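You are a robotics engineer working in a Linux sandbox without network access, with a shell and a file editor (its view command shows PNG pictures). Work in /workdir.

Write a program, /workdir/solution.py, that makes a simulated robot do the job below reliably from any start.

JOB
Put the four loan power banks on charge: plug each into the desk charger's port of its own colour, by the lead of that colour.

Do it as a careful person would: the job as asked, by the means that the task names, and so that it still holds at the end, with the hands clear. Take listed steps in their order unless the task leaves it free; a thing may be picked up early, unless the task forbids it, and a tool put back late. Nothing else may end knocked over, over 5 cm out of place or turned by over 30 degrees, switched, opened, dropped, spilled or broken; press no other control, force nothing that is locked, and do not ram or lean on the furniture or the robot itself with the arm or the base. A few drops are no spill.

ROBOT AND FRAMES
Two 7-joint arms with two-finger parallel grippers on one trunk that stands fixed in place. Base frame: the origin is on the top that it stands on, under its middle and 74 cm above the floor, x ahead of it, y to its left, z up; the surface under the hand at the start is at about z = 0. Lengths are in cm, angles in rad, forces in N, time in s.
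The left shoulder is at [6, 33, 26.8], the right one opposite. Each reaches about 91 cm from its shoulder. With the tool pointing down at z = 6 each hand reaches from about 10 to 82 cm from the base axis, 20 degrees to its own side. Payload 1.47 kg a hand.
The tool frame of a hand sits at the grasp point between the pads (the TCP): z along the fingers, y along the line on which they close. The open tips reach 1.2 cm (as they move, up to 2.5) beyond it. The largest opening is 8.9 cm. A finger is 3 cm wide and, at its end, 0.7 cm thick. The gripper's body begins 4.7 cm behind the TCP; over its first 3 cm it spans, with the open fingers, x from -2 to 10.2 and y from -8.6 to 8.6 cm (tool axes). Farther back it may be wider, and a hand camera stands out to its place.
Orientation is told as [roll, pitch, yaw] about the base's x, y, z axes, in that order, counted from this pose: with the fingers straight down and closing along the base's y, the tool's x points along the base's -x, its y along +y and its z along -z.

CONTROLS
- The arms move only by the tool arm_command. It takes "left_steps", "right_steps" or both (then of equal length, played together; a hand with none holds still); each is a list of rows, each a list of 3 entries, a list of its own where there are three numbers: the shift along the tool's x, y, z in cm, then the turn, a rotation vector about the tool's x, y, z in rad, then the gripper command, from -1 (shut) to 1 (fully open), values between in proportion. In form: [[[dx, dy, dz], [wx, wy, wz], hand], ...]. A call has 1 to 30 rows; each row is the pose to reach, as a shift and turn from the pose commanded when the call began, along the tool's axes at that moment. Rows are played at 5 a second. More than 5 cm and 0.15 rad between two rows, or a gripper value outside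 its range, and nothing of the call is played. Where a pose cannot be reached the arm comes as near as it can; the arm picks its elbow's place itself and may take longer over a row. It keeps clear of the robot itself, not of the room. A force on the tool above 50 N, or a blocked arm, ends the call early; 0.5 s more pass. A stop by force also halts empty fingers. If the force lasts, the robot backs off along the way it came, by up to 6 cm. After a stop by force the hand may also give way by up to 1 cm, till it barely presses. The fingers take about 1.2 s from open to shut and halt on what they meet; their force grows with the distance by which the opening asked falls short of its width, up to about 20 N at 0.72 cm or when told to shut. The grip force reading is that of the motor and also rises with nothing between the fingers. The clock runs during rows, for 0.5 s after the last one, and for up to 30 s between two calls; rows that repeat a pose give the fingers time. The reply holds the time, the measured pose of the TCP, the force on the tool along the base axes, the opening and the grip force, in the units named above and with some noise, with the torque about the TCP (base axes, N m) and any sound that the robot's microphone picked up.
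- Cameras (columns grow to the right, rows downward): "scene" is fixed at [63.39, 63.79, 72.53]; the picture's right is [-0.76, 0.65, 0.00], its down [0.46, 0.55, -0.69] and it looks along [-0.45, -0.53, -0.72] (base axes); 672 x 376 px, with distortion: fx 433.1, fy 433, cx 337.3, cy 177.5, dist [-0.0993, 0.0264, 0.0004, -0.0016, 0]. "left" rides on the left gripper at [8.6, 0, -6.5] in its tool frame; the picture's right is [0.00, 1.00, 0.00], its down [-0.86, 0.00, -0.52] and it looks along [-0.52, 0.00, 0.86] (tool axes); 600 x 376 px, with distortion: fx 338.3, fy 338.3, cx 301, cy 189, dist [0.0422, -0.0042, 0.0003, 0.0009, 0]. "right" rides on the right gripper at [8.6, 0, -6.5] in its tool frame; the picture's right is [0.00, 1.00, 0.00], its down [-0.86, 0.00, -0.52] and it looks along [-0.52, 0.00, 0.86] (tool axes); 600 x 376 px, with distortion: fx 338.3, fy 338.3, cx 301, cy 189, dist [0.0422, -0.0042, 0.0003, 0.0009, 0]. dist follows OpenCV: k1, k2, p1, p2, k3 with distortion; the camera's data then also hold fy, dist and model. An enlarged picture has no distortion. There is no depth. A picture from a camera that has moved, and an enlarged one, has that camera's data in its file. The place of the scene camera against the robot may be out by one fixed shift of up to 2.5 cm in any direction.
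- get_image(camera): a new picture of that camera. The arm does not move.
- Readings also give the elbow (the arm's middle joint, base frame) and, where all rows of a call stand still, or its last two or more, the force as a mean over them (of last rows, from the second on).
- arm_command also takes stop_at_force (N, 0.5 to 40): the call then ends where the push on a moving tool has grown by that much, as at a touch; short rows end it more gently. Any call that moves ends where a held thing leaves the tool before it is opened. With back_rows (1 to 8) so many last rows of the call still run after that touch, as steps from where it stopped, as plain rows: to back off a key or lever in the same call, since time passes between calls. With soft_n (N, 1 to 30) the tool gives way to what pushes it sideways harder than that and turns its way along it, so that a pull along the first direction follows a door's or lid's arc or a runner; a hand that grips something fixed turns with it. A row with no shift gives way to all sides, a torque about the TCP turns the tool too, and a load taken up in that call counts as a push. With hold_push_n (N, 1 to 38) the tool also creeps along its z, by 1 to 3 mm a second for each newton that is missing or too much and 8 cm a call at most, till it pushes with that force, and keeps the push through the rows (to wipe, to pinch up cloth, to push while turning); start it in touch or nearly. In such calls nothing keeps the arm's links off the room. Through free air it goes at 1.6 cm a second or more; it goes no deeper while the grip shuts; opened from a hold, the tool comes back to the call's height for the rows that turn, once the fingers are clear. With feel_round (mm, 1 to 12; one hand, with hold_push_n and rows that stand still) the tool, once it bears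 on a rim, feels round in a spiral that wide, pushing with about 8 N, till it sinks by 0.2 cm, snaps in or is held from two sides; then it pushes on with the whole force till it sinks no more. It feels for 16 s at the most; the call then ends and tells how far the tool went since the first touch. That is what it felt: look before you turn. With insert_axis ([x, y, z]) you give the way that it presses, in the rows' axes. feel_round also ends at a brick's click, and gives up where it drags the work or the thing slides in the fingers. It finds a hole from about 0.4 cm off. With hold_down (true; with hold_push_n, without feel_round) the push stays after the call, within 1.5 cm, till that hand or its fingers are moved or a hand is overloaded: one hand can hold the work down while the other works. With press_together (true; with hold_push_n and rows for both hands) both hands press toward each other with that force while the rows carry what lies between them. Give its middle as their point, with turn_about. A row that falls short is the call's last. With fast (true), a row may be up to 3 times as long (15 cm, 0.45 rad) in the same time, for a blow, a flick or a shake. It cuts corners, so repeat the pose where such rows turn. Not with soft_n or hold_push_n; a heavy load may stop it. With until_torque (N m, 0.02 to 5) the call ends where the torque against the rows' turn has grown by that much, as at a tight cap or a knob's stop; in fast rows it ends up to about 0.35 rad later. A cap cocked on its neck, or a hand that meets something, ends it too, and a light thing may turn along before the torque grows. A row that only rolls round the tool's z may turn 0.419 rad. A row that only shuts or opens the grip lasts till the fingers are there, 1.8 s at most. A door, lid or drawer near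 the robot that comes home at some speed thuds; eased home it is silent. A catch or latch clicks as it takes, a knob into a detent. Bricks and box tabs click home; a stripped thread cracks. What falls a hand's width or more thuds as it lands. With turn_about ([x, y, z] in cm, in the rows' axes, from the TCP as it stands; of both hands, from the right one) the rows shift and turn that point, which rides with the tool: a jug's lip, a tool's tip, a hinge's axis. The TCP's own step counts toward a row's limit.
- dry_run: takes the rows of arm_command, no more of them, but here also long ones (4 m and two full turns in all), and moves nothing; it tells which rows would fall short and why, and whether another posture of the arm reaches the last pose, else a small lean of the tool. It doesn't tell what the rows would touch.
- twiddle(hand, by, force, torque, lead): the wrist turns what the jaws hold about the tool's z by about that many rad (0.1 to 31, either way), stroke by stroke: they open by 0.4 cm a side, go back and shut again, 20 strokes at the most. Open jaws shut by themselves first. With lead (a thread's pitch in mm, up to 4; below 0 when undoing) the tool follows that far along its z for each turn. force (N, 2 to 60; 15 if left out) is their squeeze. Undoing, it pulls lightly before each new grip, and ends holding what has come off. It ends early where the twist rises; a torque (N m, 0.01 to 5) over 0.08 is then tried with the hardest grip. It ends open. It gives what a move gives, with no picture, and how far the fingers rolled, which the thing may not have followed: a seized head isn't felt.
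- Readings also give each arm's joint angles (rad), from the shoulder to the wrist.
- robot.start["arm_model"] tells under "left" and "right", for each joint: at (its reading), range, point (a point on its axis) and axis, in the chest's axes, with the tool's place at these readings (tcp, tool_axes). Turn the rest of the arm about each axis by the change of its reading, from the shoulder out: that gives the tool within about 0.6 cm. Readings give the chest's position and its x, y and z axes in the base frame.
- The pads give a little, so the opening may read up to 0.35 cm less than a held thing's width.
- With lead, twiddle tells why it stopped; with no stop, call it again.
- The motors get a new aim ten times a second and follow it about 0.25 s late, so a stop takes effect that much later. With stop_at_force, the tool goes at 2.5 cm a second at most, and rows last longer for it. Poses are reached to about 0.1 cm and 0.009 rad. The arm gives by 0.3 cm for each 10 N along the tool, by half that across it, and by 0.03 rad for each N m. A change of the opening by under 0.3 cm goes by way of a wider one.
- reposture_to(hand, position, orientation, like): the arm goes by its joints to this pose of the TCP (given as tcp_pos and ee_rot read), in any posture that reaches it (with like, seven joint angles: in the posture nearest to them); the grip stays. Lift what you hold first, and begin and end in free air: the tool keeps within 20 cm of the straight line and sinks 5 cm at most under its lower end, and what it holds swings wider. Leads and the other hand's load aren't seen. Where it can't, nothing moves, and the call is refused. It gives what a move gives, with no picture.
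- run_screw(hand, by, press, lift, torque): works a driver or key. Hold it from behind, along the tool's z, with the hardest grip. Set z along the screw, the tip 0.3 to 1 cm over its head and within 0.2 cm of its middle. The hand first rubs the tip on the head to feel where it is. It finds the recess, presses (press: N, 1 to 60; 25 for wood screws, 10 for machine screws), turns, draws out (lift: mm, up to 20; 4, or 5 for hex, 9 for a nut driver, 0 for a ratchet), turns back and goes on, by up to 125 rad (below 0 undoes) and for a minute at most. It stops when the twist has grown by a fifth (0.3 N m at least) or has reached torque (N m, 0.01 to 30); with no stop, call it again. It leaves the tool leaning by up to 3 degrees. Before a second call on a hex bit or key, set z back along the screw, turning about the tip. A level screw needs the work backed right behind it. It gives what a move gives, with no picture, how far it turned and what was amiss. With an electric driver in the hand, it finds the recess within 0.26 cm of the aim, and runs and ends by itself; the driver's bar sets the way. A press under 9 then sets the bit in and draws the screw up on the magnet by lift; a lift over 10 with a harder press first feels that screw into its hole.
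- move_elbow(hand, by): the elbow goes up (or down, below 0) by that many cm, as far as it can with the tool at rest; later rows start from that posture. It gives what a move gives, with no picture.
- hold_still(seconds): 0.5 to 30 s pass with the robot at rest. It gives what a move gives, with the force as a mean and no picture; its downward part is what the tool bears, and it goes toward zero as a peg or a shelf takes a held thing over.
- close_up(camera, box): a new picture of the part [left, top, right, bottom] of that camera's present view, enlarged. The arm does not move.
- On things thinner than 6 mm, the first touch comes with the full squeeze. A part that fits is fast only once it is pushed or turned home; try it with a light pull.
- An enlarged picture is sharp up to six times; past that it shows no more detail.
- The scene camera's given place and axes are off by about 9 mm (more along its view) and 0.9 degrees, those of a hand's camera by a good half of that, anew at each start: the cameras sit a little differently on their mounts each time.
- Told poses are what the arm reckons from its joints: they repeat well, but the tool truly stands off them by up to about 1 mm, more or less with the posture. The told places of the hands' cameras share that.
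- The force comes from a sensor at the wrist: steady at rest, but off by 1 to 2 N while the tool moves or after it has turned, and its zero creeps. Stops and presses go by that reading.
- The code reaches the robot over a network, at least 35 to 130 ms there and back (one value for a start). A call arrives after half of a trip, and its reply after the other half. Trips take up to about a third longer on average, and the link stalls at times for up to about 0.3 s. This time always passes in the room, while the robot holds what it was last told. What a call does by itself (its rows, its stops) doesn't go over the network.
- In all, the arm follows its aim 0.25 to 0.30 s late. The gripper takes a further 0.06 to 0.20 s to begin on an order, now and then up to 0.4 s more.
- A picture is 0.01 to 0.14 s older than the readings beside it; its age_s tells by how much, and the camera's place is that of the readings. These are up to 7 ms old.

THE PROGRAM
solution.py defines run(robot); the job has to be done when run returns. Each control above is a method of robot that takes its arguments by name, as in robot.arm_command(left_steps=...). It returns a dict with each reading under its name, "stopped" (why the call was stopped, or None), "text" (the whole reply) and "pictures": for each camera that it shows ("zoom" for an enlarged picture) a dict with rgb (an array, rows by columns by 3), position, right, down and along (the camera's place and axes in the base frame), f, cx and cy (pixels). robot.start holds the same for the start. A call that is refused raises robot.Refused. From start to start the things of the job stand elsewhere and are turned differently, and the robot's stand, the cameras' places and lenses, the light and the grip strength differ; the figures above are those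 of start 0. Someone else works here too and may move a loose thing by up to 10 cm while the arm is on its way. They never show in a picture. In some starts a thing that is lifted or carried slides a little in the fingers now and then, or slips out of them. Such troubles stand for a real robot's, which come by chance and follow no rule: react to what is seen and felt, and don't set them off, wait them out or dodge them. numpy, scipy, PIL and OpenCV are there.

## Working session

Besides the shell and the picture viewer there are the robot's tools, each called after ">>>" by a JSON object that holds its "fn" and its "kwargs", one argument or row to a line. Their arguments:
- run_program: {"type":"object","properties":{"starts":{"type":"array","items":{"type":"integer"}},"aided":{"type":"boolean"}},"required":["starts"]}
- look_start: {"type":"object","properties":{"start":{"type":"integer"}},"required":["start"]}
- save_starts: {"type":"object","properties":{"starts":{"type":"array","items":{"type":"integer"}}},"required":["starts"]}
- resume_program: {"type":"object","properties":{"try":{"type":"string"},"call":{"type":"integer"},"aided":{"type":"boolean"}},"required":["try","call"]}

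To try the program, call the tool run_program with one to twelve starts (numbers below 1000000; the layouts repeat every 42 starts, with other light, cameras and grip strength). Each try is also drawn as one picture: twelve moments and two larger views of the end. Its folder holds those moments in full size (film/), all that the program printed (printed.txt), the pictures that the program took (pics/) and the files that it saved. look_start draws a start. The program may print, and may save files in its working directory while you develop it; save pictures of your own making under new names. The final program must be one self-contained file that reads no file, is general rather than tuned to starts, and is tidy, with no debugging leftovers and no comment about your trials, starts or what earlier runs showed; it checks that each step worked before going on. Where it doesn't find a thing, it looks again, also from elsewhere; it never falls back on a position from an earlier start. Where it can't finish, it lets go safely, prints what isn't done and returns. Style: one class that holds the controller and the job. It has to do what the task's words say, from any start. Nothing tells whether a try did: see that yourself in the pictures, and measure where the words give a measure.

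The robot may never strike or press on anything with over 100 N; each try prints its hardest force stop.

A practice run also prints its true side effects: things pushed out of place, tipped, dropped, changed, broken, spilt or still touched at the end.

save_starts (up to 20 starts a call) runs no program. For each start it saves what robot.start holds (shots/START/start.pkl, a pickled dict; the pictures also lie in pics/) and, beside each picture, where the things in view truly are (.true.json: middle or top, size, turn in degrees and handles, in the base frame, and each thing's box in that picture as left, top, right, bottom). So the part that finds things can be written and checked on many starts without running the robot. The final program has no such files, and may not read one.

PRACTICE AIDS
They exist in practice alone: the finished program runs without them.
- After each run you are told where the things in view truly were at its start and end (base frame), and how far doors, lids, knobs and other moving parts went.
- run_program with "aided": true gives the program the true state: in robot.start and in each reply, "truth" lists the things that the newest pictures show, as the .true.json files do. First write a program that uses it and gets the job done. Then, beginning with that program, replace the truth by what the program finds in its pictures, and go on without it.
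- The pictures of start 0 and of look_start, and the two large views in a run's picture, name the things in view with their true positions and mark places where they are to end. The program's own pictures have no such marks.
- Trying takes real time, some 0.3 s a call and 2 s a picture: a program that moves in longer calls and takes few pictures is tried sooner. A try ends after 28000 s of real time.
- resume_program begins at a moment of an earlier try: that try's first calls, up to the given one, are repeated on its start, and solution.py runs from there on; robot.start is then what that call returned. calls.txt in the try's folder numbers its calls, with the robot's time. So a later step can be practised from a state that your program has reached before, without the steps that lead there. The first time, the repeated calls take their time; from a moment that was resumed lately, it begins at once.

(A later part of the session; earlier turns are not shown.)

```bash
cd /workdir && cat src/b_job.py | head -520
```

```text
def make_plug(colour, kind, pose, **more):
    return SimpleNamespace(colour=colour, kind=kind, key=(colour, kind), pose=pose, **more)


def on_edge(plug):
    return bool(abs(np.sin(plug.pose[3])) > 0.58)


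def plug_corners(pose, kind, margin=0.0):
    """Corners of a box round a plug's body and sleeve."""
    return placed(pose, CORNERS * (PLUGS[kind].half + [0.5, 0, 0] + margin) - [0.5, 0, 0])


def seated_pose(port, kind):
    return np.r_[placed(port, [-PLUGS[kind].half[0], 0, 0]), port[3:]]


def judge_seat(views, port, colour, kind):
    """The pose of the plug in a port, or None if there is none, and whether it is home."""
    half, sights = PLUGS[kind].half, []
    for view in views:
        mask = colour_mask(view, colour)
        blank_out(mask, view, placed(port, CORNERS * [2, 5, 0] + [2, 0, half[2]]))
        sights.append((view, distance_field(mask)))

    def pose_of(x):
        angles = port[3:] + [0, *x[3:]]
        return np.r_[placed(port, x[:3]) - turn(angles) @ [half[0], 0, 0], angles]

    x, misfit = min((fit_outline(sights, kind, pose_of, [-gap, 0, 0, 0, 0], [0.5, 0.1, 0.1, 0.2, 0.2])
                     for gap in (0, 0.5)), key=itemgetter(1))
    gap = min(bare_shell(view, port, colour, kind) for view in views)
    for view in views:  #DBG
        note("check", colour, kind, gap, x, misfit, view=view, plug=(pose_of(x), kind), data=port)  #DBG
    if misfit > 0.08:
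        # Other cords hide too much of its outline.
        return (pose_of([-gap, 0, 0, 0, 0]) if np.isfinite(gap) else None), gap < 0.17
    return pose_of(x), x[0] > -0.18


# ---------------------------------------------------------------- grips

def usual_hold(kind):
    """Place (hand frame) and pitch of a plug that was gripped as intended."""
    return np.array([FINGER_HALF_WIDTH + OVERHANG - PLUGS[kind].half[0], 0, -GRIP_DEPTH, 0])


def held_pose(hand_pose, hold):
    angles = Rotation.from_matrix(turn(hand_pose[3:]) @ turn([0, hold[3], 0])).as_euler("xyz")
    return np.r_[placed(hand_pose, hold[:3]), angles]


def hand_pose_at(port, kind, hold, depth, aside=0.0, up=0.0):
    """The hand's pose that lines a held plug up with a port, its tip that deep in it."""
    shape = PLUGS[kind]
    angles = np.array([0, -hold[3], port[5]])
    middle = placed(port, [depth - shape.shell - shape.half[0], aside, up])
    return np.r_[middle - turn(angles) @ hold[:3], angles]


def at_height(pose, height):
    return np.r_[pose[:2], height, pose[3:]]


def upright(pose, height):
    return np.r_[pose[:2], height, 0, 0, pose[5]]


def drawn_back(pose, distance):
    return np.r_[placed(pose, [-0.1 * distance, 0, distance]), pose[3:]]


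def grip_pose(plug, shift=0.0, half_turns=0):
    """The hand's pose for gripping a plug, rolled square to it as far as the desk leaves room."""
    roll = wrapped(2 * plug.pose[3] - np.pi * on_edge(plug)) / 2 * (-1) ** half_turns
    most = np.clip((plug.pose[2] - 0.3) / 2, 0, 0.3) if abs(roll) > 0.25 else 0
    angles = np.array([np.clip(roll, -most, most), 0, plug.pose[5] + np.pi * half_turns])
    hold = usual_hold(plug.kind)[:3] + [-shift, 0, 0.35 * on_edge(plug)]
    pose = np.r_[plug.pose[:3] - turn(angles) @ hold, angles]
    return at_height(pose, max(pose[2], DESK_GRIP + 1.8 * abs(angles[0])))


def grip_opening(plug):
    """How far the fingers are open as they come down on a plug."""
    return 2 * lying_height(plug.kind, plug.pose[3] + np.pi / 2) + GRIP_PLAY


def make_grip(hand, plug, pose, direct=False, slack=0.0):
    """A way to take a plug: direct if it goes in without being laid down, by its cord if there is slack."""
    return SimpleNamespace(hand=hand, plug=plug, pose=pose, direct=direct, slack=slack)


def relay_grips(plug, shift):
    """The grips at one spot of a plug: by either hand, with its wrist wound either way."""
    return [make_grip(hand, plug, grip_pose(plug, shift, turns)) for hand, turns in product(SIDE, (-2, 0, 2))]


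def direct_grips(plug):
    """The grips for plugging in. A plug on its edge is taken from the front, to be handed over."""
    passed_on = on_edge(plug)
    return [make_grip(hand, plug, grip_pose(plug, GRIP_SHIFTS[-passed_on], turns + SIDE[hand] * passed_on), True)
            for hand, turns in product(SIDE, (-2, 0, 2))]


def cord_pose(points, place):
    """The hand's pose for gripping a cord at a place; None unless it runs straight and single there."""
    piece = points[np.linalg.norm(points[:, :2] - place[:2], axis=1) < 2, :2]
    if len(piece) < 20:
        return None
    spreads, axes = np.linalg.eigh(np.cov(piece.T))
    if spreads[0] > 0.04 or spreads[1] < 0.8:
        return None
    return np.r_[piece.mean(0), DESK_GRIP, 0, 0, np.arctan2(axes[1, 1], axes[0, 1])]


def entanglement(pose, opening, cords, colour):
    """How fingers that come down at a pose meet the other cords, and how that of one colour.

    Each is 2 if they get it between them, 1 if they tread on it, and else 0.
    """
    levels = {}
    for name, points in cords.items():
        x, y, _ = np.abs(within(upright(pose, 0), points)).T
        levels[name] = sum(np.count_nonzero((x < FINGER_HALF_WIDTH) & (y < opening / 2 + margin)) > 5
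                           for margin in (0.15, FINGER_PROFILE[1][0]))
    own = levels.pop(colour)
    return max(levels.values()), own


class ChargingJob:
    """The controller and the job. A step that fails raises RuntimeError with the reason."""

    def __init__(self, robot):
        self.robot = robot
        self.failures = (RuntimeError, ValueError, robot.Refused)
        self.reading = robot.start
        self.heard = ""
        self.shoulder = {hand: np.array(robot.start["arm_model"][hand]["point"][0][:2]) for hand in SIDE}
        self.aim = {hand: self.measured(hand) for hand in SIDE}
        self.opening = {hand: FULL_OPENING for hand in SIDE}
        self.mount = {hand: np.zeros(6) for hand in SIDE}
        self.white = {hand: WHITE for hand in SIDE}
        self.rack = None
        self.rack_seen_by = {}
        self.ports = {}         # (colour, kind): the port's place along the rack
        self.last_seen = {}     # (colour, kind): where the plug lay
        self.cords = {}         # colour: desk points that the lead covered in the last overview
        self.bad_places = defaultdict(list)     # (colour, kind): where the plug lay awkwardly
        self.seated = set()
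        self.squared = set()    # plugs that were set straight in their ports, and may lean within the play
        self.served = set()     # colours that have had their turn in this round
        self.loose = {}         # (colour, kind): pose of a plug that is not home in its port
        self.goes = Counter()                   # (colour, kind): how often the plug was gone for
        self.misses = Counter()                 # (colour, kind): failed goes since the last good one
        self.held = None        # the grip, while a lead is in the fingers

    # ------------------------------------------------------------ arms

    def bearing(self, hand, place):
        away = place[:2] - self.shoulder[hand]
        return np.arctan2(away[1], away[0])

    def radius(self, hand, place):
        return np.linalg.norm(place[:2] - self.shoulder[hand])

    def measured(self, hand):
        """The hand's pose, its yaw counted on through full turns as the wrist is wound."""
        pose = np.r_[self.reading[f"{hand}_tcp_pos"], self.reading[f"{hand}_ee_rot"]]
        wound = self.bearing(hand, pose) + SIDE[hand] * (self.reading[f"{hand}_joint angles"][6] + np.pi)
        pose[5] = wound + wrapped(pose[5] - wound)
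        return pose

    def wrist_room(self, hand, pose):
        """How far the wrist is from the end of its range; below 0 the elbow has to help."""
        wound = SIDE[hand] * (pose[5] - self.bearing(hand, pose))
        return min(wound, 2 * np.pi - wound)

    def strain(self, hand, pose):
        """How awkward an upright pose is for an arm; infinite where it is out of reach."""
        radius, room = self.radius(hand, pose), self.wrist_room(hand, pose)
        if not REACH[0] < radius < REACH[1] or room < -ELBOW_HELP:
            return np.inf
        return 2 * max(0, 0.15 - room) + max(0, radius - 58) / 10 + max(0, 24 - radius) / 5

    def rows(self, hand, poses):
        start, rows = self.aim[hand], []
        tool = turn(start[3:]) @ TO_TOOL
        grip = float(np.clip(2 * self.opening[hand] / FULL_OPENING - 1, -1, 1))
        for pose in poses:
            vector = Rotation.from_matrix(tool.T @ turn(pose[3:]) @ TO_TOOL).as_rotvec()
            if abs(pose[5] - start[5]) > np.pi:
                vector -= 2 * np.pi * unit(vector)
            rows.append([((pose[:3] - start[:3]) @ tool).tolist(), vector.tolist(), grip])
        return {f"{hand}_steps": rows}

    def reachable(self, hand, poses):
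        return "fall short" not in self.robot.dry_run(**self.rows(hand, poses))["text"]

    def play(self, hand, poses, **options):
        """Play one call's rows and keep track of the commanded pose; True if all were reached."""
        start = self.aim[hand]
        self.reading = self.robot.arm_command(**self.rows(hand, poses), **options)
        self.heard += str(self.reading.get("heard", ""))
        stopped, now = self.reading["stopped"], self.measured(hand)
        if not stopped and "out of reach" not in self.reading["text"]:
            self.aim[hand] = poses[-1].copy()
            return True
        if stopped and "row's line" in stopped:
            path = np.concatenate([np.linspace(a, b, 40) for a, b in zip([start] + poses, poses)])
            now = path[np.linalg.norm((path - now) * [1, 1, 1, 3, 3, 3], axis=1).argmin()]
        self.aim[hand] = now
        return False

    def move(self, hand, *waypoints, step=4.0, force=None):
        """Go through waypoints in straight lines; False if stopped, as at the given force."""
        poses = [self.aim[hand]]
        for goal in waypoints:
            change = goal - poses[-1]
            count = max(np.linalg.norm(change[:3]) / step, np.abs(change[3:]).sum() / 0.145)
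            poses.extend(np.linspace(poses[-1], goal, int(np.ceil(count - 1e-6)) + 1)[1:])
        poses = poses[1:] + poses[-1:]
        options = {"stop_at_force": force} if force else {}
        return all(self.play(hand, poses[i:i + 30], **options) for i in range(0, len(poses), 30))

    def glide(self, hand, *waypoints, step=4.0, force=None):
        """A move through free air, which has to get there."""
        if not self.move(hand, *waypoints, step=step, force=force):
            raise RuntimeError(f"the {hand} hand did not get through: "
                               f"{self.reading['stopped'] or 'out of reach'}")
        drift = self.measured(hand) - self.aim[hand]
        self.aim[hand] += drift if np.abs(drift[:3]).max() > 0.3 else 0.3 * drift

    def set_grip(self, hand, opening):
        """Open or shut the fingers in place; gives the opening that they came to."""
        self.opening[hand] = opening
        self.play(hand, [self.aim[hand]] * 2)
        return self.reading[f"{hand}_opening"]

    def route(self, hand, start, goal, via=()):
        """Waypoints to a goal that turn the wrist evenly and keep off the arm's own base."""
        corners = np.array([start[:2], *via, goal[:2]])
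        along = np.r_[0, np.cumsum(np.linalg.norm(np.diff(corners, axis=0), axis=1) + 0.01)]
        wound = [pose[5] - self.bearing(hand, pose) for pose in (start, goal)]
        nearest = min(self.radius(hand, start), self.radius(hand, goal), 24)
        count = int(max(along[-1] / 12, abs(goal[5] - start[5]) / 1.2)) + 1
        waypoints = []
        for gone in np.union1d(along, np.linspace(0, along[-1], count + 1)):
            share = gone / along[-1]
            pose = start + share * (goal - start)
            pose[:2] = [np.interp(gone, along, corners[:, axis]) for axis in (0, 1)]
            away = pose[:2] - self.shoulder[hand]
            pose[:2] += unit(away) * max(0, nearest - np.linalg.norm(away))
            pose[5] = self.bearing(hand, pose) + wound[0] + share * (wound[1] - wound[0])
            waypoints.append(pose)
        return waypoints

    def rise(self, hand):
        """Take the empty hand clear of the desk; at a slant if a joint's end is in the way."""
        goal = upright(self.aim[hand], SWING_HEIGHT)
        outward = np.r_[unit(goal[:2] - self.shoulder[hand]), 0, 0, 0, 0]
        for slant in (0, 5, -5):
            if self.aim[hand][2] < SWING_HEIGHT - 1:
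                self.move(hand, goal + slant * outward, step=2.5)
        if self.aim[hand][2] < HOVER_HEIGHT - 1:
            raise RuntimeError(f"the {hand} hand cannot be raised")

    def swing(self, hand, goal):
        """Take the empty hand high over the desk to a pose; the elbow leans only to help the wrist."""
        self.rise(hand)
        bearing = self.bearing(hand, goal)
        wrist = SIDE[hand] * (goal[5] - bearing) - np.pi
        lean = np.sign(wrist) * (self.wrist_room(hand, goal) < 0.25)
        posture = [-SIDE[hand] * bearing - 1.2 * lean, -0.3, 1.2 * lean, 2.2, 0.3 * lean, 1.2,
                   np.clip(wrist, -2.8, 2.8)]
        self.reading = self.robot.reposture_to(
            hand=hand, position=goal[:3].tolist(), orientation=wrapped(goal[3:]).tolist(),
            like=[float(angle) for angle in posture])
        self.aim[hand] = self.measured(hand)
        if self.reading["stopped"]:
            raise RuntimeError(f"the {hand} arm did not get through: {self.reading['stopped']}")

    def park(self, hand):
        rest = np.r_[self.shoulder[hand] + [24, 11 * SIDE[hand]], 32, 0, 0, 0.7 * SIDE[hand]]
        if np.abs(self.aim[hand] - rest).max() > 0.5:
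            self.swing(hand, rest)

    def travel(self, hand, goal, opening):
        """Park the other hand, then swing this one to a pose and set its fingers."""
        self.park(OTHER[hand])
        if np.abs((self.aim[hand] - goal) * [1, 1, 1, 10, 10, 10]).max() > 0.3:
            self.swing(hand, at_height(goal, max(goal[2], SWING_HEIGHT)))
        if goal[2] < SWING_HEIGHT or opening != self.opening[hand]:
            self.opening[hand] = opening
            self.glide(hand, goal)

    # ------------------------------------------------------------ looking

    def look(self, hand):
        picture = self.robot.get_image(camera=hand)["pictures"][hand]
        return make_view(picture, self.mount[hand], self.white[hand])

    def zoom(self, hand, points):
        """An enlarged picture of the part of the present view that holds these points."""
        pose = self.measured(hand)
        right, along = turn(pose[3:]) @ [0, 1, 0], turn(pose[3:]) @ CAMERA_AXIS
        view = make_view(dict(self.robot.start["pictures"][hand], position=placed(pose, CAMERA_PLACE),
                              right=right, down=np.cross(along, right), along=along),
                         self.mount[hand], WHITE)
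        pixels = project(view, points)
        half = np.clip((np.ptp(pixels, axis=0) / view.size).max(), 1 / 6, 1) * view.size / 2
        middle = np.clip((pixels.min(0) + pixels.max(0)) / 2, half, view.size - half)
        box = np.round(np.r_[middle - half, middle + half]).astype(int).tolist()
        picture = self.robot.close_up(camera=hand, box=box)["pictures"]["zoom"]
        return make_view(picture, self.mount[hand], self.white[hand])

    def face(self, hand, point, angles, distance):
        """Point the open hand's camera at a place from a distance."""
        pose = np.r_[point - turn(angles) @ (CAMERA_PLACE + distance * CAMERA_AXIS), angles]
        self.travel(hand, pose, FULL_OPENING)

    def lead_mask(self, view, colour):
        """The pixels of a lead, without the rack and the plugs that sit in it."""
        mask = colour_mask(view, colour)
        box = placed(self.rack, list(product(*(np.linspace(*span, 8) for span in PAINTED_BOX))))
        blank_out(mask, view, box)
        for key in self.seated:
            blank_out(mask, view, plug_corners(seated_pose(self.port(*key), key[1]), key[1], 0.25))
        return mask

    def lead_points(self, view, colour):
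        """The points of the desk that a lead covers."""
        pixels = np.argwhere(self.lead_mask(view, colour))[:, ::-1]
        return on_level(view, pixels, 0.2) if len(pixels) else np.empty((0, 3))

    # ------------------------------------------------------------ the rack

    def port(self, colour, kind, hand=None):
        rack = self.rack_seen_by.get(hand, self.rack)
        return np.r_[placed(rack, [0, self.ports[colour, kind], 0]), rack[3:]]

    def nearer_hand(self, place):
        return min(SIDE, key=lambda hand: self.radius(hand, place))

    def rack_views(self):
        """Pictures in which to look for the charger, from one place after another."""
        for hand in SIDE:
            yield make_view(self.robot.start["pictures"][hand], self.mount[hand], WHITE)
        for (x, y, z), hand in product(((37, 4, 26), (46, 12, 28), (30, 20, 28)), SIDE):
            self.travel(hand, np.array([x, y * SIDE[hand], z, 0, 0, 0.0]), FULL_OPENING)
            yield self.look(hand)

    def calibrate(self, hand, colours):
        """Measure a camera's mount error and the rack's pose on the charger's patches."""
        side, views = SIDE[hand], []
        front = placed(self.rack, list(product((-1, 3.5), (-7.8, 7.8), (-1, 2))))
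        for distance in (22, 25):
            for angles in ((0, 0, 0), (-0.35, -0.1, 0.1 * side), (0, -0.45, -0.2 * side),
                           (0.35, -0.1, 0.1 * side), (0, -0.15, 0.7 * side)):
                self.face(hand, front.mean(0), self.rack[3:] + angles, distance)
                views.append(self.zoom(hand, front))
            fit = fit_charger(views, self.rack, colours)
            if fit:
                self.mount[hand], self.rack_seen_by[hand] = fit
                gaps = placed(fit[1], (top_patches()[1:] + top_patches()[:-1]) / 2)
                self.white[hand] = np.median([chroma(sample(view.rgb, project(view, gaps)))
                                              for view in views], axis=(0, 1))
                note("calibrated", hand, *fit, self.white[hand])  #DBG
                return
        raise RuntimeError(f"the {hand} camera could not be calibrated on the charger")

    def read_banks(self, hand):
        """Read the colours of the banks on a hand's side of the charger."""
        places = [y for y in BANK_PORTS if y * SIDE[hand] > 0]
        for pitch in (0, -0.3, 0.3):
            self.face(hand, placed(self.rack, [0, 15 * SIDE[hand], 0]), self.rack[3:] + [0, pitch, 0], 26)
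            view = self.look(hand)
            colours = [colour_at(view, placed(self.rack, [(1.2, y + aside, 1.2) for aside in range(-2, 3)]))
                       for y in places]
            if None not in colours:
                self.ports.update({(colour, "small"): y for colour, y in zip(colours, places)})
                return
        raise RuntimeError("the colours of the banks could not be made out")

    def survey(self):
        """Find the rack, calibrate both cameras and see where ports and plugs are."""
        found = next(filter(None, map(find_charger, self.rack_views())), None)
        if not found:
            raise RuntimeError("the charger was not found")
        self.rack, colours = found
        self.ports.update({(colour, "wide"): y for colour, y in zip(colours, CHARGER_PORTS)})
        for hand in reversed(SIDE):
            self.calibrate(hand, colours)
            self.rack = np.mean(list(self.rack_seen_by.values()), axis=0)
            self.read_banks(hand)
            _, view = next(self.overviews(self.shoulder[hand]))
            for colour in HUES:
                self.plugs_in_sight(hand, view, colour)
        if len(self.ports) < len(HUES) * len(PLUGS):
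            raise RuntimeError("not every colour has a bank")

    # ------------------------------------------------------------ finding plugs

    def overview(self, hand, place):
        """Look down on the desk from above a place and note where the leads lie."""
        yaw = SIDE[hand] * max(0, SIDE[hand] * self.bearing(hand, place))
        self.travel(hand, np.r_[place[:2], 33, 0, 0.4, yaw], 0.4)
        view = self.look(hand)
        self.cords = {colour: self.lead_points(view, colour) for colour in HUES}
        return view

    def overviews(self, place):
        """(hand, overview) from one point after another, on the side of a place first."""
        sides = sorted(SIDE, key=lambda hand: SIDE[hand] * (self.rack[1] - place[1]))
        for (x, y), hand in product(LOOKOUTS, sides):
            yield hand, self.overview(hand, placed(self.rack, [x, y * SIDE[hand], 0]))

    def unplugged(self, colour):
        return [kind for kind in PLUGS if (colour, kind) not in self.seated]

    def expected_place(self, colour, kind):
        if (colour, kind) in self.seated:
            return self.port(colour, kind)[:3]
        return self.last_seen.get((colour, kind), self.port(colour, kind)[:3])

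    def sighting(self, view, colour, kind, pose, misfit):
        """A plug as a picture shows it, with the points beside it that each cord covers."""
        cords = {}
        for name in HUES:
            mask = self.lead_mask(view, name)
            if name == colour:
                blank_out(mask, view, plug_corners(pose, kind, 0.12))
                blank_out(mask, view, placed(pose, CORNERS * [4, 0.6, 0.6] - [4, 0, 0]))
            top, places = desk_map(view, mask, pose[:2] - 4.5, pose[:2] + 4.5, 0.1, pose[2])
            cords[name] = places[top > 0]
        return make_plug(colour, kind, pose, misfit=misfit, eye=view.origin, cords=cords)

    def plugs_in_sight(self, hand, view, colour):
        """The unplugged plugs of a lead in an overview, each made sure of in an enlarged picture."""
        cell, found = 0.12, {}
        wanted = self.unplugged(colour)
        top, places = desk_map(view, self.lead_mask(view, colour), (4, view.origin[1] - 45),
                               (75, view.origin[1] + 45), cell, 0.5)
        for spot in thick_spots(top, places, cell):
            close = self.zoom(hand, spot + CORNERS * [3.2, 3.2, 0])
            misfit, kind, pose = recognise_plug(close, self.lead_mask(close, colour), spot, wanted)
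            note("spot", colour, spot, kind, pose, misfit, view=close, plug=(pose, kind))  #DBG
            if misfit < (found[kind].misfit if kind in found else 0.065):
                found[kind] = self.sighting(close, colour, kind, pose, misfit)
                self.last_seen[colour, kind] = pose[:3]
            if sum(plug.misfit < 0.04 for plug in found.values()) == len(wanted):
                break
        return list(found.values())

    def search(self, colour, place):
        """A lead's unplugged plugs, as the first overview that shows any has them."""
        for hand, view in self.overviews(place):
            found = self.plugs_in_sight(hand, view, colour)
            if found:
                return found
        return []

    def inspect(self, hand, plug):
        """Measure the plug under a hand from both its sides and from above."""
        above, poses = upright(self.aim[hand], HOVER_HEIGHT), []
        for aside in (-7.5, 7.5):
            place = placed(above, [1.5, aside, 0])
            pose = np.r_[place, 0, 0, above[5] + self.bearing(hand, place) - self.bearing(hand, above)]
            if np.isfinite(self.strain(hand, pose)) and self.reachable(hand, [*poses, pose, above]):
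                poses.append(pose)
        sights = []
        for pose in (*poses, above):
            self.move(hand, pose)
            view = self.zoom(hand, plug_corners(plug.pose, plug.kind, 1.5))
            sights.append((view, distance_field(self.lead_mask(view, plug.colour))))
        plug = min((self.sighting(view, plug.colour, kind, *measure_plug(sights, plug, kind))
                    for kind in self.unplugged(plug.colour)), key=attrgetter("misfit"))
        for view, _ in sights:  #DBG
            note("inspect", *plug.key, plug.pose, plug.misfit, view=view, plug=(plug.pose, plug.kind), points=plug.cords)  #DBG
        if plug.misfit > 0.065:
            raise RuntimeError("the plug does not lie as it was seen")
        return plug

    # ------------------------------------------------------------ planning

    def rack_distance(self, points):
        """Level distance from the rack of the nearest of these points."""
        local = within(self.rack, points).reshape(-1, 3)[:, :2]
        return np.linalg.norm(local - np.clip(local, *np.transpose(RACK_PLAN)), axis=1).min()

    def fits(self, pose, opening):
        """Whether the fingers keep off the rack, the plugs that sit in it and their stiff cord ends."""
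        rims = [np.linspace((front, side * half, top), end, 60) for front, half, top in RACK_BLOCKS
                for side in (-1, 1) for end in ((front, 0, top), (RACK_PLAN[0][1], side * half, top))]
        points = [placed(self.rack, np.concatenate(rims))]
        top = [*product((-1, 0, 1), (-1, 1), [1]), *product((-2, -3, -4), (-0.5, 0.5), [0])]
        for colour, kind in self.seated:
            points.append(placed(seated_pose(self.port(colour, kind), kind), top * PLUGS[kind].half))
        x, y, z = within(pose, np.concatenate(points)).T
        half_span = opening / 2 + np.interp(z + FINGER_REACH, *FINGER_PROFILE)
        return np.maximum(np.abs(x) - FINGER_HALF_WIDTH, np.abs(y) - half_span).min() > 0.2

    def fate(self, colour, kind, place):
        """Whether a plug is left hard to get at once its mate has gone in, and how far it is dragged."""
        port = self.port(colour, MATE[kind])
        toward = placed(port, [-CORD_ZONE, 0, -PORT_HEIGHT]) - place
        drag = max(0, np.linalg.norm(toward) - LEAD_SPAN)
        trail = np.linspace(place, place + unit(toward) * drag, 10)
        x, y, _ = within(port, trail[-1])
        return bool(drag > 2 and self.rack_distance(trail) < 7 or x > -CORD_ZONE and abs(y) < 6), drag

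    def passes_mate(self, plug):
        """Whether the way to its port takes a plug past its mate, which twists the cord."""
        way = self.port(*plug.key)[1] - plug.pose[1]
        ahead = np.sign(way) * (self.expected_place(plug.colour, MATE[plug.kind])[1] - plug.pose[1])
        return 4 < ahead < abs(way)

    def meeting(self, grip, hold):
        """The poses of giver and taker, leaning apart, as a plug is handed over, and the taker's hold."""
        side, anchor = SIDE[grip.hand], self.ports[grip.plug.colour, MATE[grip.plug.kind]]
```

```bash
cd /workdir && sed -n 520,1021p src/b_job.py
```

```text
        side, anchor = SIDE[grip.hand], self.ports[grip.plug.colour, MATE[grip.plug.kind]]
        aside = np.clip(-self.rack[1], anchor - 16, anchor + 16)
        place = placed(self.rack, [HANDOVER_PLACE[0], aside, HANDOVER_PLACE[1]])
        taken = np.array([2 * FINGER_HALF_WIDTH + HANDOVER_GAP - hold[0], 0, -GRIP_DEPTH, 0])
        giving, taking = (np.array([side * np.pi / 4, 0, yaw]) for yaw in (side * np.pi, 0))
        return (np.r_[place - turn(giving) @ hold[:3], giving],
                np.r_[place - turn(taking) @ taken[:3], taking], taken)

    def effort(self, grip):
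        """How awkward a grip and the way on from it are; infinite if they cannot be done."""
        hand, plug = grip.hand, grip.plug
        cost = self.strain(hand, grip.pose)
        if np.isinf(cost):
            return cost
        if not grip.direct:
            return cost + self.resting_place(grip, grip.pose)[0]
        ready = hand_pose_at(self.port(*plug.key), plug.kind, usual_hold(plug.kind), PLUGS[plug.kind].shell)
        swing = abs(grip.pose[5] - SIDE[hand] * np.pi * on_edge(plug) - ready[5])
        cost += self.strain(OTHER[hand] if on_edge(plug) else hand, ready) + 0.5 * swing
        return cost if swing < np.pi + 0.5 else np.inf

    def free_places(self, grip, start):
        """(cost, place) on the desk for a held lead, the best first: near, in the clear, with a slack cord."""
        colour, kind = grip.plug.key
        clutter = cKDTree(np.concatenate([*self.cords.values(), [self.rack[:3]]])[:, :2])
        mate_is_in = (colour, MATE[kind]) in self.seated
        mate = self.expected_place(colour, MATE[kind])
        span = LEAD_SPAN - 2
        if grip.slack and mate_is_in:
            span = np.clip(np.linalg.norm(start[:2] - mate[:2]) + 2, 18, span - grip.slack)
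        # A plug that is to follow its mate stays behind it.
        behind = np.sign(start[1] - mate[1]) if self.passes_mate(grip.plug) and not mate_is_in else 0
        places = []
        for x, y in product(np.arange(17.5, self.rack[0] - 6, 2.4), np.arange(-36, 37, 3.0)):
            place = np.array([x, start[1] + y, PLUGS[kind].half[2]])
            room = self.rack_distance(place) - CORD_ZONE - grip.slack / 2 - 2 * on_edge(grip.plug)
            if (room > 0 and np.linalg.norm(place[:2] - mate[:2]) < span
                    and (mate_is_in or not self.fate(colour, kind, place + [3, 0, 0])[0])):
                cost = 0.1 * np.linalg.norm(place[:2] - start[:2]) + 0.25 * max(0, 3 - room)
                cost += max(0, 4.5 - clutter.query(place[:2])[0])
                cost += 0.7 * max(0, 6 * abs(behind) - behind * (place[1] - mate[1]))
                cost += sum(0.5 * max(0, 9 + grip.slack - np.linalg.norm(place[:2] - bad[:2]))
                            for bad in self.bad_places[colour, kind])
                places.append((cost, place))
        return sorted(places, key=itemgetter(0))

    def resting_place(self, grip, start):
        """(cost, pose) for laying a held lead down so that its plug is easy to take on from there."""
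        best = (np.inf, start)
        for cost, place in self.free_places(grip, start):
            for swing in sorted(np.arange(-7, 8) * 0.4, key=abs) if cost < best[0] else ():
                pose = np.r_[place, 0, 0, start[5] + swing]
                total = cost + 0.6 * abs(swing) + self.strain(grip.hand, pose)
                # As the plug is let go, its cord turns it back some way.
                for spring in (-0.35, 0.35) if total < best[0] and not grip.slack else ():
                    yaw = wrapped(grip.plug.pose[5] + pose[5] - grip.pose[5] - 0.35 * swing + spring)
                    plug = make_plug(*grip.plug.key, np.r_[place, np.pi / 2 * on_edge(grip.plug), 0, yaw])
                    total += 0.3 * min(map(self.effort, direct_grips(plug)))
                if total < best[0]:
                    best = (total, pose)
        return best

    def grip_options(self, plug, plugging):
        """The grips that there is room for, the best first.

        Those that keep failing are left out. Cords in the way count for less after a few goes.
        """
        skipped, goes, opening = self.misses[plug.key] // 2, self.goes[plug.key], grip_opening(plug)
        mate_is_in = (plug.colour, MATE[plug.kind]) in self.seated
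        groups = [direct_grips(plug)] if plugging and not skipped else []
        ranked = []
        for grips in groups + [relay_grips(plug, shift) for shift in GRIP_SHIFTS[skipped:]]:
            others, own = entanglement(grips[0].pose, opening, plug.cords, plug.colour)
            # A pinched cord would be dragged along, and pull out a plug that it leads to.
            pinching = others == 2 or own == 2 and mate_is_in
            if self.fits(grips[0].pose, opening) and (not pinching or goes % 4 == 0):
                ranked.append((2 * max(0, others - goes // 3) + max(0, own - goes // 2), grips))
        note("room", [(int(self.fits(g[0].pose, opening)), *map(int, entanglement(g[0].pose, opening, plug.cords, plug.colour))) for g in groups + [relay_grips(plug, shift) for shift in GRIP_SHIFTS]])  #DBG
        for _, grips in sorted(ranked, key=itemgetter(0)):
            costs = np.array([self.effort(grip) for grip in grips])
            yield from (grips[index] for index in costs.argsort() if np.isfinite(costs[index]))

    def cord_grips(self, plug):
        """Grips on a plug's cord where it lies straight and free, the nearest to the plug first."""
        points, shunned = self.cords[plug.colour], list(self.bad_places[plug.key])
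        for key in self.seated:
            points = points[np.linalg.norm(points[:, :2] - self.port(*key)[:2], axis=1) > CORD_ZONE]
        for point in points[np.argsort(np.linalg.norm(points - plug.pose[:3], axis=1))]:
            if any(np.linalg.norm(point[:2] - place[:2]) < 1.5 for place in shunned):
                continue
            pose = cord_pose(points, point)
            if pose is None or not self.fits(pose, CORD_OPENING + 1):
                continue
            if entanglement(pose, CORD_OPENING, self.cords, plug.colour)[0]:
                continue
            shunned.append(point)
            slack = np.clip(np.linalg.norm(point[:2] - plug.pose[:2]), 3, 8)
            ways = product(SIDE, pose + np.outer(range(-2, 3), [0, 0, 0, 0, 0, np.pi]))
            hand, pose = min(ways, key=lambda way: self.strain(*way) + self.radius(*way) / 50
                             - self.wrist_room(*way) / 10)
            if np.isfinite(self.strain(hand, pose)):
                yield make_grip(hand, plug, pose, slack=slack)

    def hover(self, grip):
        """Bring the hand high over a grip; whether the way down and onward is in reach from there."""
        hand, plug, way = grip.hand, grip.plug, [grip.pose]
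        if grip.direct:
            hold = np.r_[within(grip.pose, plug.pose[:3]), 0]
            goal = hand_pose_at(self.port(*plug.key), plug.kind, hold, 0)
            way += self.carrying_route(grip, grip.pose, self.meeting(grip, hold)[0] if on_edge(plug) else goal)
        try:
            self.travel(hand, upright(grip.pose, SWING_HEIGHT), self.opening[hand])
        except self.robot.Refused:
            note("unreachable (refused)", hand, way[0])  #DBG
            return False
        self.opening[hand] = 4.0
        note("hover", *plug.key, hand, grip.pose, within(grip.pose, plug.pose[:3])[0], grip.direct, grip.slack)  #DBG
        return self.reachable(hand, way)

    def approach(self, grips):
        """Bring a hand over the first of some grips that is in reach; gives that grip, or None."""
        return next(filter(self.hover, grips), None)

    def next_plug(self, plugs):
        """Which of a lead's plugs to take, and whether only to lay it out in the open.

        Unless it keeps failing, the one that need not pass its mate goes in first, else the one that
        would fare worse by waiting. A mate that this would leave hard to get at is moved beforehand.
        """
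        *later, first = sorted(plugs, key=lambda plug: (
            -(self.goes[plug.key] // 3), not self.passes_mate(plug), self.fate(*plug.key, plug.pose[:3])))
        for mate in later:
            if self.fate(*mate.key, mate.pose[:3])[0] and self.goes[mate.key] < 3:
                return mate, True
        return first, False

    def waiting(self):
        """The unfinished leads that have not had their turn in this round."""
        return [colour for colour in HUES if self.unplugged(colour) and colour not in self.served]

    def next_lead(self):
        """The lead whose way to its ports passes over the fewest plugs of the others."""
        def cost(colour):
            span = [self.port(colour, kind)[1] for kind in PLUGS]
            span += [place[1] for key, place in self.last_seen.items() if key[0] == colour]
            covered = [key for key, place in self.last_seen.items()
                       if key[0] != colour and key not in self.seated
                       and min(span) - 4 < place[1] < max(span) + 4]
            return len(covered), np.ptp(span)
        return min(self.waiting(), key=cost)

    # ------------------------------------------------------------ handling plugs

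    def feel_down(self, hand, pose, step, force):
        """Lower the fingers to a pose; if they meet something they stay just off it."""
        if not self.move(hand, pose, step=step, force=force):
            self.move(hand, drawn_back(self.aim[hand], 0.06))

    def close_on(self, grip, opening, least):
        """Lower the open fingers to a grip and shut them on something of the least thickness given."""
        hand, pose = grip.hand, grip.pose
        self.opening[hand] = opening
        self.glide(hand, at_height(pose, HOVER_HEIGHT - 1), at_height(pose, pose[2] + 1.8), step=2.5)
        self.feel_down(hand, pose, step=0.25, force=4)
        short = self.measured(hand)[2] - pose[2]
        if short > 0.6:
            raise RuntimeError("the fingers do not get down far enough")
        self.held = grip
        thickness = self.set_grip(hand, 0)
        if short > 0.16 and thickness > least:
            # A finger stood on something. Closer to the plug it may get past.
            note("second bite", short, thickness)  #DBG
            self.set_grip(hand, thickness + 0.4)
            self.feel_down(hand, pose, step=0.1, force=3)
            thickness = self.set_grip(hand, 0)
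        note("picked", hand, self.measured(hand) - pose, thickness)  #DBG
        if thickness < least:
            self.let_go(hand)
            raise RuntimeError(f"the grip missed: the fingers shut to {thickness:.2f} cm")

    def fresh_hold(self):
        """Place (hand frame) and pitch of the plug that the fingers have just shut on."""
        pose = self.held.plug.pose
        return np.r_[within(self.measured(self.held.hand), pose[:3]) * [1, 0, 1], pose[4]]

    def grips_across(self, hand, width):
        """Whether the fingers hold something of this width; their pads give a little."""
        return -0.2 < self.reading[f"{hand}_opening"] - width < 0.08

    def let_go(self, hand, distance=2.5):
        """Open a little and draw the fingers out along themselves."""
        self.set_grip(hand, self.reading[f"{hand}_opening"] + 0.8)
        self.held = None
        clear = drawn_back(self.aim[hand], distance)
        self.move(hand, clear, at_height(clear, max(clear[2], SWING_HEIGHT)), step=2)

    def lifted(self, pose):
        """Waypoints that raise a held plug and take it away from the rack."""
        up = at_height(pose, max(CARRY_HEIGHT, pose[2]))
        return up, up - np.r_[turn(self.rack[3:])[:, 0], 0, 0, 0] * max(0, within(self.rack, up[:3])[0] + 6)

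    def lay_down(self):
        """Lay the held lead down in a free place."""
        hand = self.held.hand
        cost, pose = self.resting_place(self.held, self.aim[hand])
        up, back = self.lifted(self.aim[hand])
        above = upright(pose if np.isfinite(cost) else back, CARRY_HEIGHT)
        self.glide(hand, up, step=2)
        # A cord that comes taut ends the way early, before it pulls a plug out.
        self.move(hand, *self.route(hand, back, above), step=2, force=6)
        self.last_seen[self.held.plug.key] = self.aim[hand][:3] * [1, 1, 0]
        note("lay down", cost, pose, self.aim[hand] - above)  #DBG
        if self.move(hand, upright(self.aim[hand], DESK_GRIP + 1.2), step=0.5, force=5):
            self.move(hand, upright(self.aim[hand], DESK_GRIP - 0.04), step=0.2, force=3)
        self.let_go(hand)

    def tug(self, plug):
        """Pull a plug that is hidden, or that the fingers cannot get at, into the open by its cord."""
        self.bad_places[plug.key].append(plug.pose)
        for _ in self.overviews(plug.pose):
            grip = self.approach(self.cord_grips(plug))
            if grip:
                self.bad_places[plug.key].append(grip.pose)
                seen = cord_pose(self.lead_points(self.look(grip.hand), plug.colour), grip.pose)
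                note("tug", *plug.key, plug.pose[:2], seen)  #DBG
                if seen is not None and self.fits(np.r_[seen[:2], grip.pose[2:]], CORD_OPENING):
                    grip.pose = np.r_[seen[:2], grip.pose[2:]]
                self.close_on(grip, CORD_OPENING, CORD_WIDTH / 2)
                self.lay_down()
                return
        raise RuntimeError("no part of the lead can be gripped")

    def slide_out(self, plug):
        """Draw a plug away from the rack with the fingertips on its top; False if they have no room."""
        x, y, _ = within(self.rack, plug.pose[:3])
        yaw = self.rack[5] + (0 if x < 0.5 else -np.sign(y) * np.pi / 2)
        top = np.r_[plug.pose[:2], plug.pose[2] + lying_height(plug.kind, plug.pose[3]) + FINGER_REACH, 0, 0, yaw]
        for ahead, aside in product(np.arange(1.2, -2, -0.2), (0, -0.8, 0.8, -1.5, 1.5)):
            pose = np.r_[placed(top, [ahead, aside, 0]), top[3:]]
            if self.fits(pose, 0.4):
                break
        else:
            return False
        hand, pose = min(product(SIDE, pose + np.outer([0, 1, -1], [0, 0, 0, 0, 0, np.pi])),
                         key=lambda way: self.strain(*way) + self.radius(*way) / 100)
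        note("slide out", *plug.key, plug.pose, hand, ahead, aside)  #DBG
        self.bad_places[plug.key].append(plug.pose)
        self.travel(hand, at_height(pose, HOVER_HEIGHT), 0.4)
        self.glide(hand, at_height(pose, pose[2] + 0.6), step=0.5, force=5)
        if self.move(hand, at_height(pose, pose[2] - 0.45), step=0.1, force=2):
            raise RuntimeError("the fingertips did not meet the plug")
        # The plug follows for less than half of the stroke.
        stroke = np.r_[turn([0, 0, yaw]) @ [max(1.5, 3 + 1.6 * ahead), 0, 0], 0, 0, 0]
        self.play(hand, list(np.linspace(self.aim[hand], self.aim[hand] - stroke, 14)), hold_push_n=3)
        self.aim[hand] = self.measured(hand)
        return True

    def dislodge(self, plug):
        """Free a plug that cannot be gripped as it lies."""
        self.misses[plug.key] = 0
        for colour in self.waiting():
            if (np.linalg.norm(plug.cords[colour] - plug.pose[:3], axis=1) < 1.5).sum() > 5:
                self.connect(colour)    # which takes its cord off this plug
                return
        tries = sum(np.linalg.norm(place[:2] - plug.pose[:2]) < 0.7 for place in self.bad_places[plug.key])
        if tries > 1 or self.rack_distance(plug.pose[:3]) > 6 or not self.slide_out(plug):
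            self.tug(plug)

    def carrying_route(self, grip, start, goal):
        """Waypoints that take a held plug low over the desk, round the hanging cords, to a pose."""
        up, back = self.lifted(start)
        (x, first, _), (_, last, _) = within(self.rack, [back[:3], goal[:3]])
        bend, via = 0.7 * first + 0.3 * last, []
        if abs(last - first) > 22:
            via = [(min(x, -16), bend), (-14, last)]
            towing = (grip.plug.colour, MATE[grip.plug.kind]) not in self.seated
            if towing and any(min(first, last) < self.ports[key] < max(first, last) for key in self.seated):
                # A wide berth, a little past the port, leaves the trailing plug clear of the cords.
                end = np.clip(goal[1] + 12 * np.sign(last - first), -18, 18) - self.rack[1]
                via = [(TOWING_LANE, bend), (TOWING_LANE, end)]
        via = [placed(self.rack, [*corner, 0])[:2] for corner in via]
        return [up, *self.route(grip.hand, back, upright(goal, CARRY_HEIGHT), via), goal]

    def carry(self, goal):
        hand = self.held.hand
        self.glide(hand, *self.carrying_route(self.held, self.aim[hand], goal), step=2.5)

    def hand_over(self):
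        """Pass a plug that is held on edge to the other hand, which then holds it flat; gives that hold."""
        grip, giver, taker = self.held, self.held.hand, OTHER[self.held.hand]
        width = 2 * PLUGS[grip.plug.kind].half[1]
        giving, taking, hold = self.meeting(grip, self.fresh_hold())
        self.carry(giving)
        self.swing(taker, drawn_back(taking, 10))
        self.set_grip(taker, width + 1.4)
        arrived = self.move(taker, taking, step=0.5, force=5)
        note("taker", arrived, within(taking, self.measured(taker)[:3]), self.reading["stopped"])  #DBG
        self.look(taker)  #DBG
        taken = arrived and self.set_grip(taker, 0) > width - 0.2
        note("hand over", giver, hold, self.reading[f"{taker}_opening"], self.reading[f"{taker}_force"])  #DBG
        self.let_go(giver if taken else taker, 10)
        self.held = make_grip(taker, make_plug(*grip.plug.key, upright(taking, 0)), taking) if taken else grip
        self.park(giver if taken else taker)
        if not taken:
            raise RuntimeError("the other hand did not get hold of the plug")
        self.glide(taker, upright(taking, taking[2]))
        return hold

    def measure_hold(self, hand, colour, kind, expected, felt):
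        """See how the plug sits in the fingers: its place (hand frame) and pitch."""
        if not self.grips_across(hand, 2 * PLUGS[kind].half[1]):
            raise RuntimeError("the plug has slipped from the grip")
        pose = self.measured(hand)
        view = self.zoom(hand, plug_corners(held_pose(pose, expected), kind, 0.6))
        hold = fit_hold(view, pose, colour, kind, expected, felt)
        note("hold", colour, kind, hold, None if hold is None else hold - expected, view=view, plug=(held_pose(pose, expected if hold is None else hold), kind), data=(pose, expected, felt))  #DBG
        if hold is None:
            raise RuntimeError("the plug cannot be made out in the fingers")
        overhang = hold[0] + PLUGS[kind].half[0] - FINGER_HALF_WIDTH
        if abs(hold[3]) > 0.35 or hold[2] < -FINGER_REACH - 0.2 or not 0.1 + 1.8 * max(0, -hold[3]) < overhang < 1.6:
            raise RuntimeError("the plug sits badly in the fingers")
        return hold

    def depth_in(self, hand, port, kind, hold):
        shape = PLUGS[kind]
        tip = placed(held_pose(self.measured(hand), hold), [shape.half[0] + shape.shell, 0, 0])
        return within(port, tip)[0]

    def insert(self, hold):
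        """Line the held plug up with its port, push it home and let go."""
        hand, (colour, kind) = self.held.hand, self.held.plug.key
        port, felt = self.port(colour, kind, hand), False
        for probe in PROBES:
            hold = self.measure_hold(hand, colour, kind, hold, felt)
            self.glide(hand, hand_pose_at(port, kind, hold, -0.95), step=1)
            view = self.zoom(hand, placed(port, CORNERS * [0, 1.2, 0.8]))
            seen = find_port(view, port, kind, 0.3)
            note("port", colour, kind, None if seen is None else seen - port, view=view, port=(port if seen is None else seen, kind))  #DBG
            port = port if seen is None else seen
            ready = hand_pose_at(port, kind, hold, -0.35, *probe)
            self.glide(hand, ready, step=1)
            if self.press_home(hand, port, kind, hold):
                note("seated", colour, kind, hand, probe, within(seated_pose(port, kind), held_pose(self.measured(hand), hold)[:3]))  #DBG
                self.seated.add((colour, kind))
                self.goes[colour, kind] = 0
                self.let_go(hand)
                return
            # Where the tip met the face tells how far the plug really juts out.
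            depth = self.depth_in(hand, port, kind, hold) - PAD_GIVE
            felt = -0.8 < depth < 0.35
            self.glide(hand, ready, step=0.4)
            self.glide(hand, hand_pose_at(port, kind, hold, -STANDOFF), step=1)
            if felt:
                hold = hold - np.r_[turn([0, hold[3], 0]) @ [depth, 0, 0], 0]
        raise RuntimeError("the plug does not go into its port")

    def press_home(self, hand, port, kind, hold):
        """Push the held plug toward its port; True if it snapped in."""
        inward = np.r_[turn(port[3:])[:, 0], 0, 0, 0]
        self.heard = self.heard.replace("snap", "")
        for force in (18, 26):
            left = max(0, PLUGS[kind].shell - self.depth_in(hand, port, kind, hold))
            self.move(hand, self.aim[hand] + (left + ARM_GIVE * force) * inward, step=0.15, force=force)
            note("press", force, self.depth_in(hand, port, kind, hold), self.heard, self.reading[f"{hand}_force"])  #DBG
            depth = self.depth_in(hand, port, kind, hold)
            if depth > PLUGS[kind].shell - 0.03 if "snap" in self.heard else depth < 0.25:
                break
        return "snap" in self.heard

    def reseat(self, key):
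        """Square a plug that sits loose or askew in its port between the fingers, and push it home."""
        plug = make_plug(*key, self.loose.pop(key))
        hand = "left" if self.ports[key] > 0 else "right"
        port = self.port(*key, hand)
        plug.pose = np.r_[placed(port, within(port, plug.pose[:3]) * [1, 0, 0]), port[3:]]
        grip = make_grip(hand, plug, grip_pose(plug))
        self.travel(hand, at_height(grip.pose, HOVER_HEIGHT), PORT_OPENING)
        self.close_on(grip, PORT_OPENING, 2 * CORD_WIDTH)
        self.press_home(hand, port, plug.kind, self.fresh_hold())
        self.seated.add(key)
        self.squared.add(key)
        self.let_go(hand)

    def fetch(self, plug, plugging):
        """Take a plug to its port, or else to where it is easier to take from."""
        grip = self.approach(self.grip_options(plug, plugging))
        if grip:
            plug = self.inspect(grip.hand, plug)
            grip = self.approach(self.grip_options(plug, plugging))
        if not grip:
            self.dislodge(plug)
            return
        self.close_on(grip, grip_opening(plug), 2 * CORD_WIDTH)
        square = self.grips_across(grip.hand, 2 * PLUGS[plug.kind].half[1 + on_edge(plug)])
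        if not square:
            self.bad_places[plug.key].append(plug.pose)
        if square and grip.direct:
            hold = self.hand_over() if on_edge(plug) else self.fresh_hold()
            self.carry(hand_pose_at(self.port(*plug.key, self.held.hand), plug.kind, hold, -STANDOFF))
            self.insert(hold)
        else:
            self.lay_down()

    def recover(self):
        """After a failed step, lay down what the fingers may still hold."""
        hand = self.held.hand
        self.last_seen[self.held.plug.key] = self.aim[hand][:3] * [1, 1, 0]
        try:
            if self.reading[f"{hand}_opening"] > CORD_WIDTH / 2:
                self.lay_down()
        except self.failures as reason:
            print(f"laying the lead down: {reason}")
        if self.held:
            self.let_go(hand)

    def managed(self, step, *arguments):
        """Do a step; gives whether it worked, and leaves the fingers empty if not."""
        try:
            step(*arguments)
            return True
        except self.failures as reason:
            print(step.__name__, *arguments, f"failed: {reason}")
        if self.held:
            self.recover()
        return False

    def attempt(self, colour):
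        """One go at a lead: a plug into its port, or to where the next go has it easier."""
        key = max((key for key in self.missing() if key[0] == colour), key=lambda key: key in self.loose)
        if key in self.loose:
            self.reseat(key)
            return
        plugs = self.search(colour, self.expected_place(*key))
        if not plugs:
            self.tug(make_plug(*key, np.r_[self.expected_place(*key), 0, 0, 0]))
            return
        plug, staging = self.next_plug(plugs)
        self.goes[plug.key] += 1
        try:
            self.fetch(plug, not staging)
        except (RuntimeError, self.robot.Refused):
            self.misses[plug.key] += 1
            raise
        self.misses[plug.key] = 0

    def connect(self, colour):
        """Plug in both ends of a lead, or leave it for the next round if that keeps failing."""
        self.served.add(colour)
        setbacks = 0
        for _ in range(ATTEMPTS):
            setbacks += not self.managed(self.attempt, colour)
            if "pop" in self.heard:
                self.managed(self.check_ports)
            if setbacks == PATIENCE or not self.unplugged(colour):
                return

    # ------------------------------------------------------------ the job

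    def missing(self):
        return [key for key in product(HUES, PLUGS) if key not in self.seated]

    def check_ports(self):
        """Look from two sides whether each plug that was pushed in still sits flush and straight."""
        self.heard = ""
        for hand, side in SIDE.items():
            views = {key: [] for key in self.seated if self.ports[key] * side > 0}
            for aside in (3, 24) if views else ():
                self.travel(hand, np.r_[placed(self.rack, [1, aside * side, 25]), 0, 0.4, 0.25 * side], 0.4)
                for (colour, kind), seen in views.items():
                    home = seated_pose(self.port(colour, kind, hand), kind)
                    seen.append(self.zoom(hand, plug_corners(home, kind, 1.0)))
            for key, seen in views.items():
                port = self.port(*key, hand)
                pose, home = judge_seat(seen, port, *key)
                if not home or key not in self.squared and (np.abs(pose - port)[4:] > SKEW).any():
                    print(f"{key[1]} {key[0]} plug: it does not sit flush in its port")
                    self.seated.remove(key)
                    if pose is not None:
                        self.loose[key] = pose

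    def work(self):
        """Connect the leads in rounds; True once every plug is seen to be home."""
        for _ in range(ROUNDS):
            self.served.clear()
            while self.waiting():
                self.connect(self.next_lead())
            if self.managed(self.check_ports) and not self.missing():
                return True
        return False

    def run(self):
        done = any(self.managed(self.survey) for _ in range(PATIENCE)) and self.work()
        for hand in SIDE:
            self.managed(self.park, hand)
        for colour, kind in self.missing():
            print(f"not done: the {kind} {colour} plug is not in its port")
        if not self.missing():
            print("all four power banks are on charge" if done else "not done: the last look at the plugs")


def run(robot):
    ChargingJob(robot).run()
```

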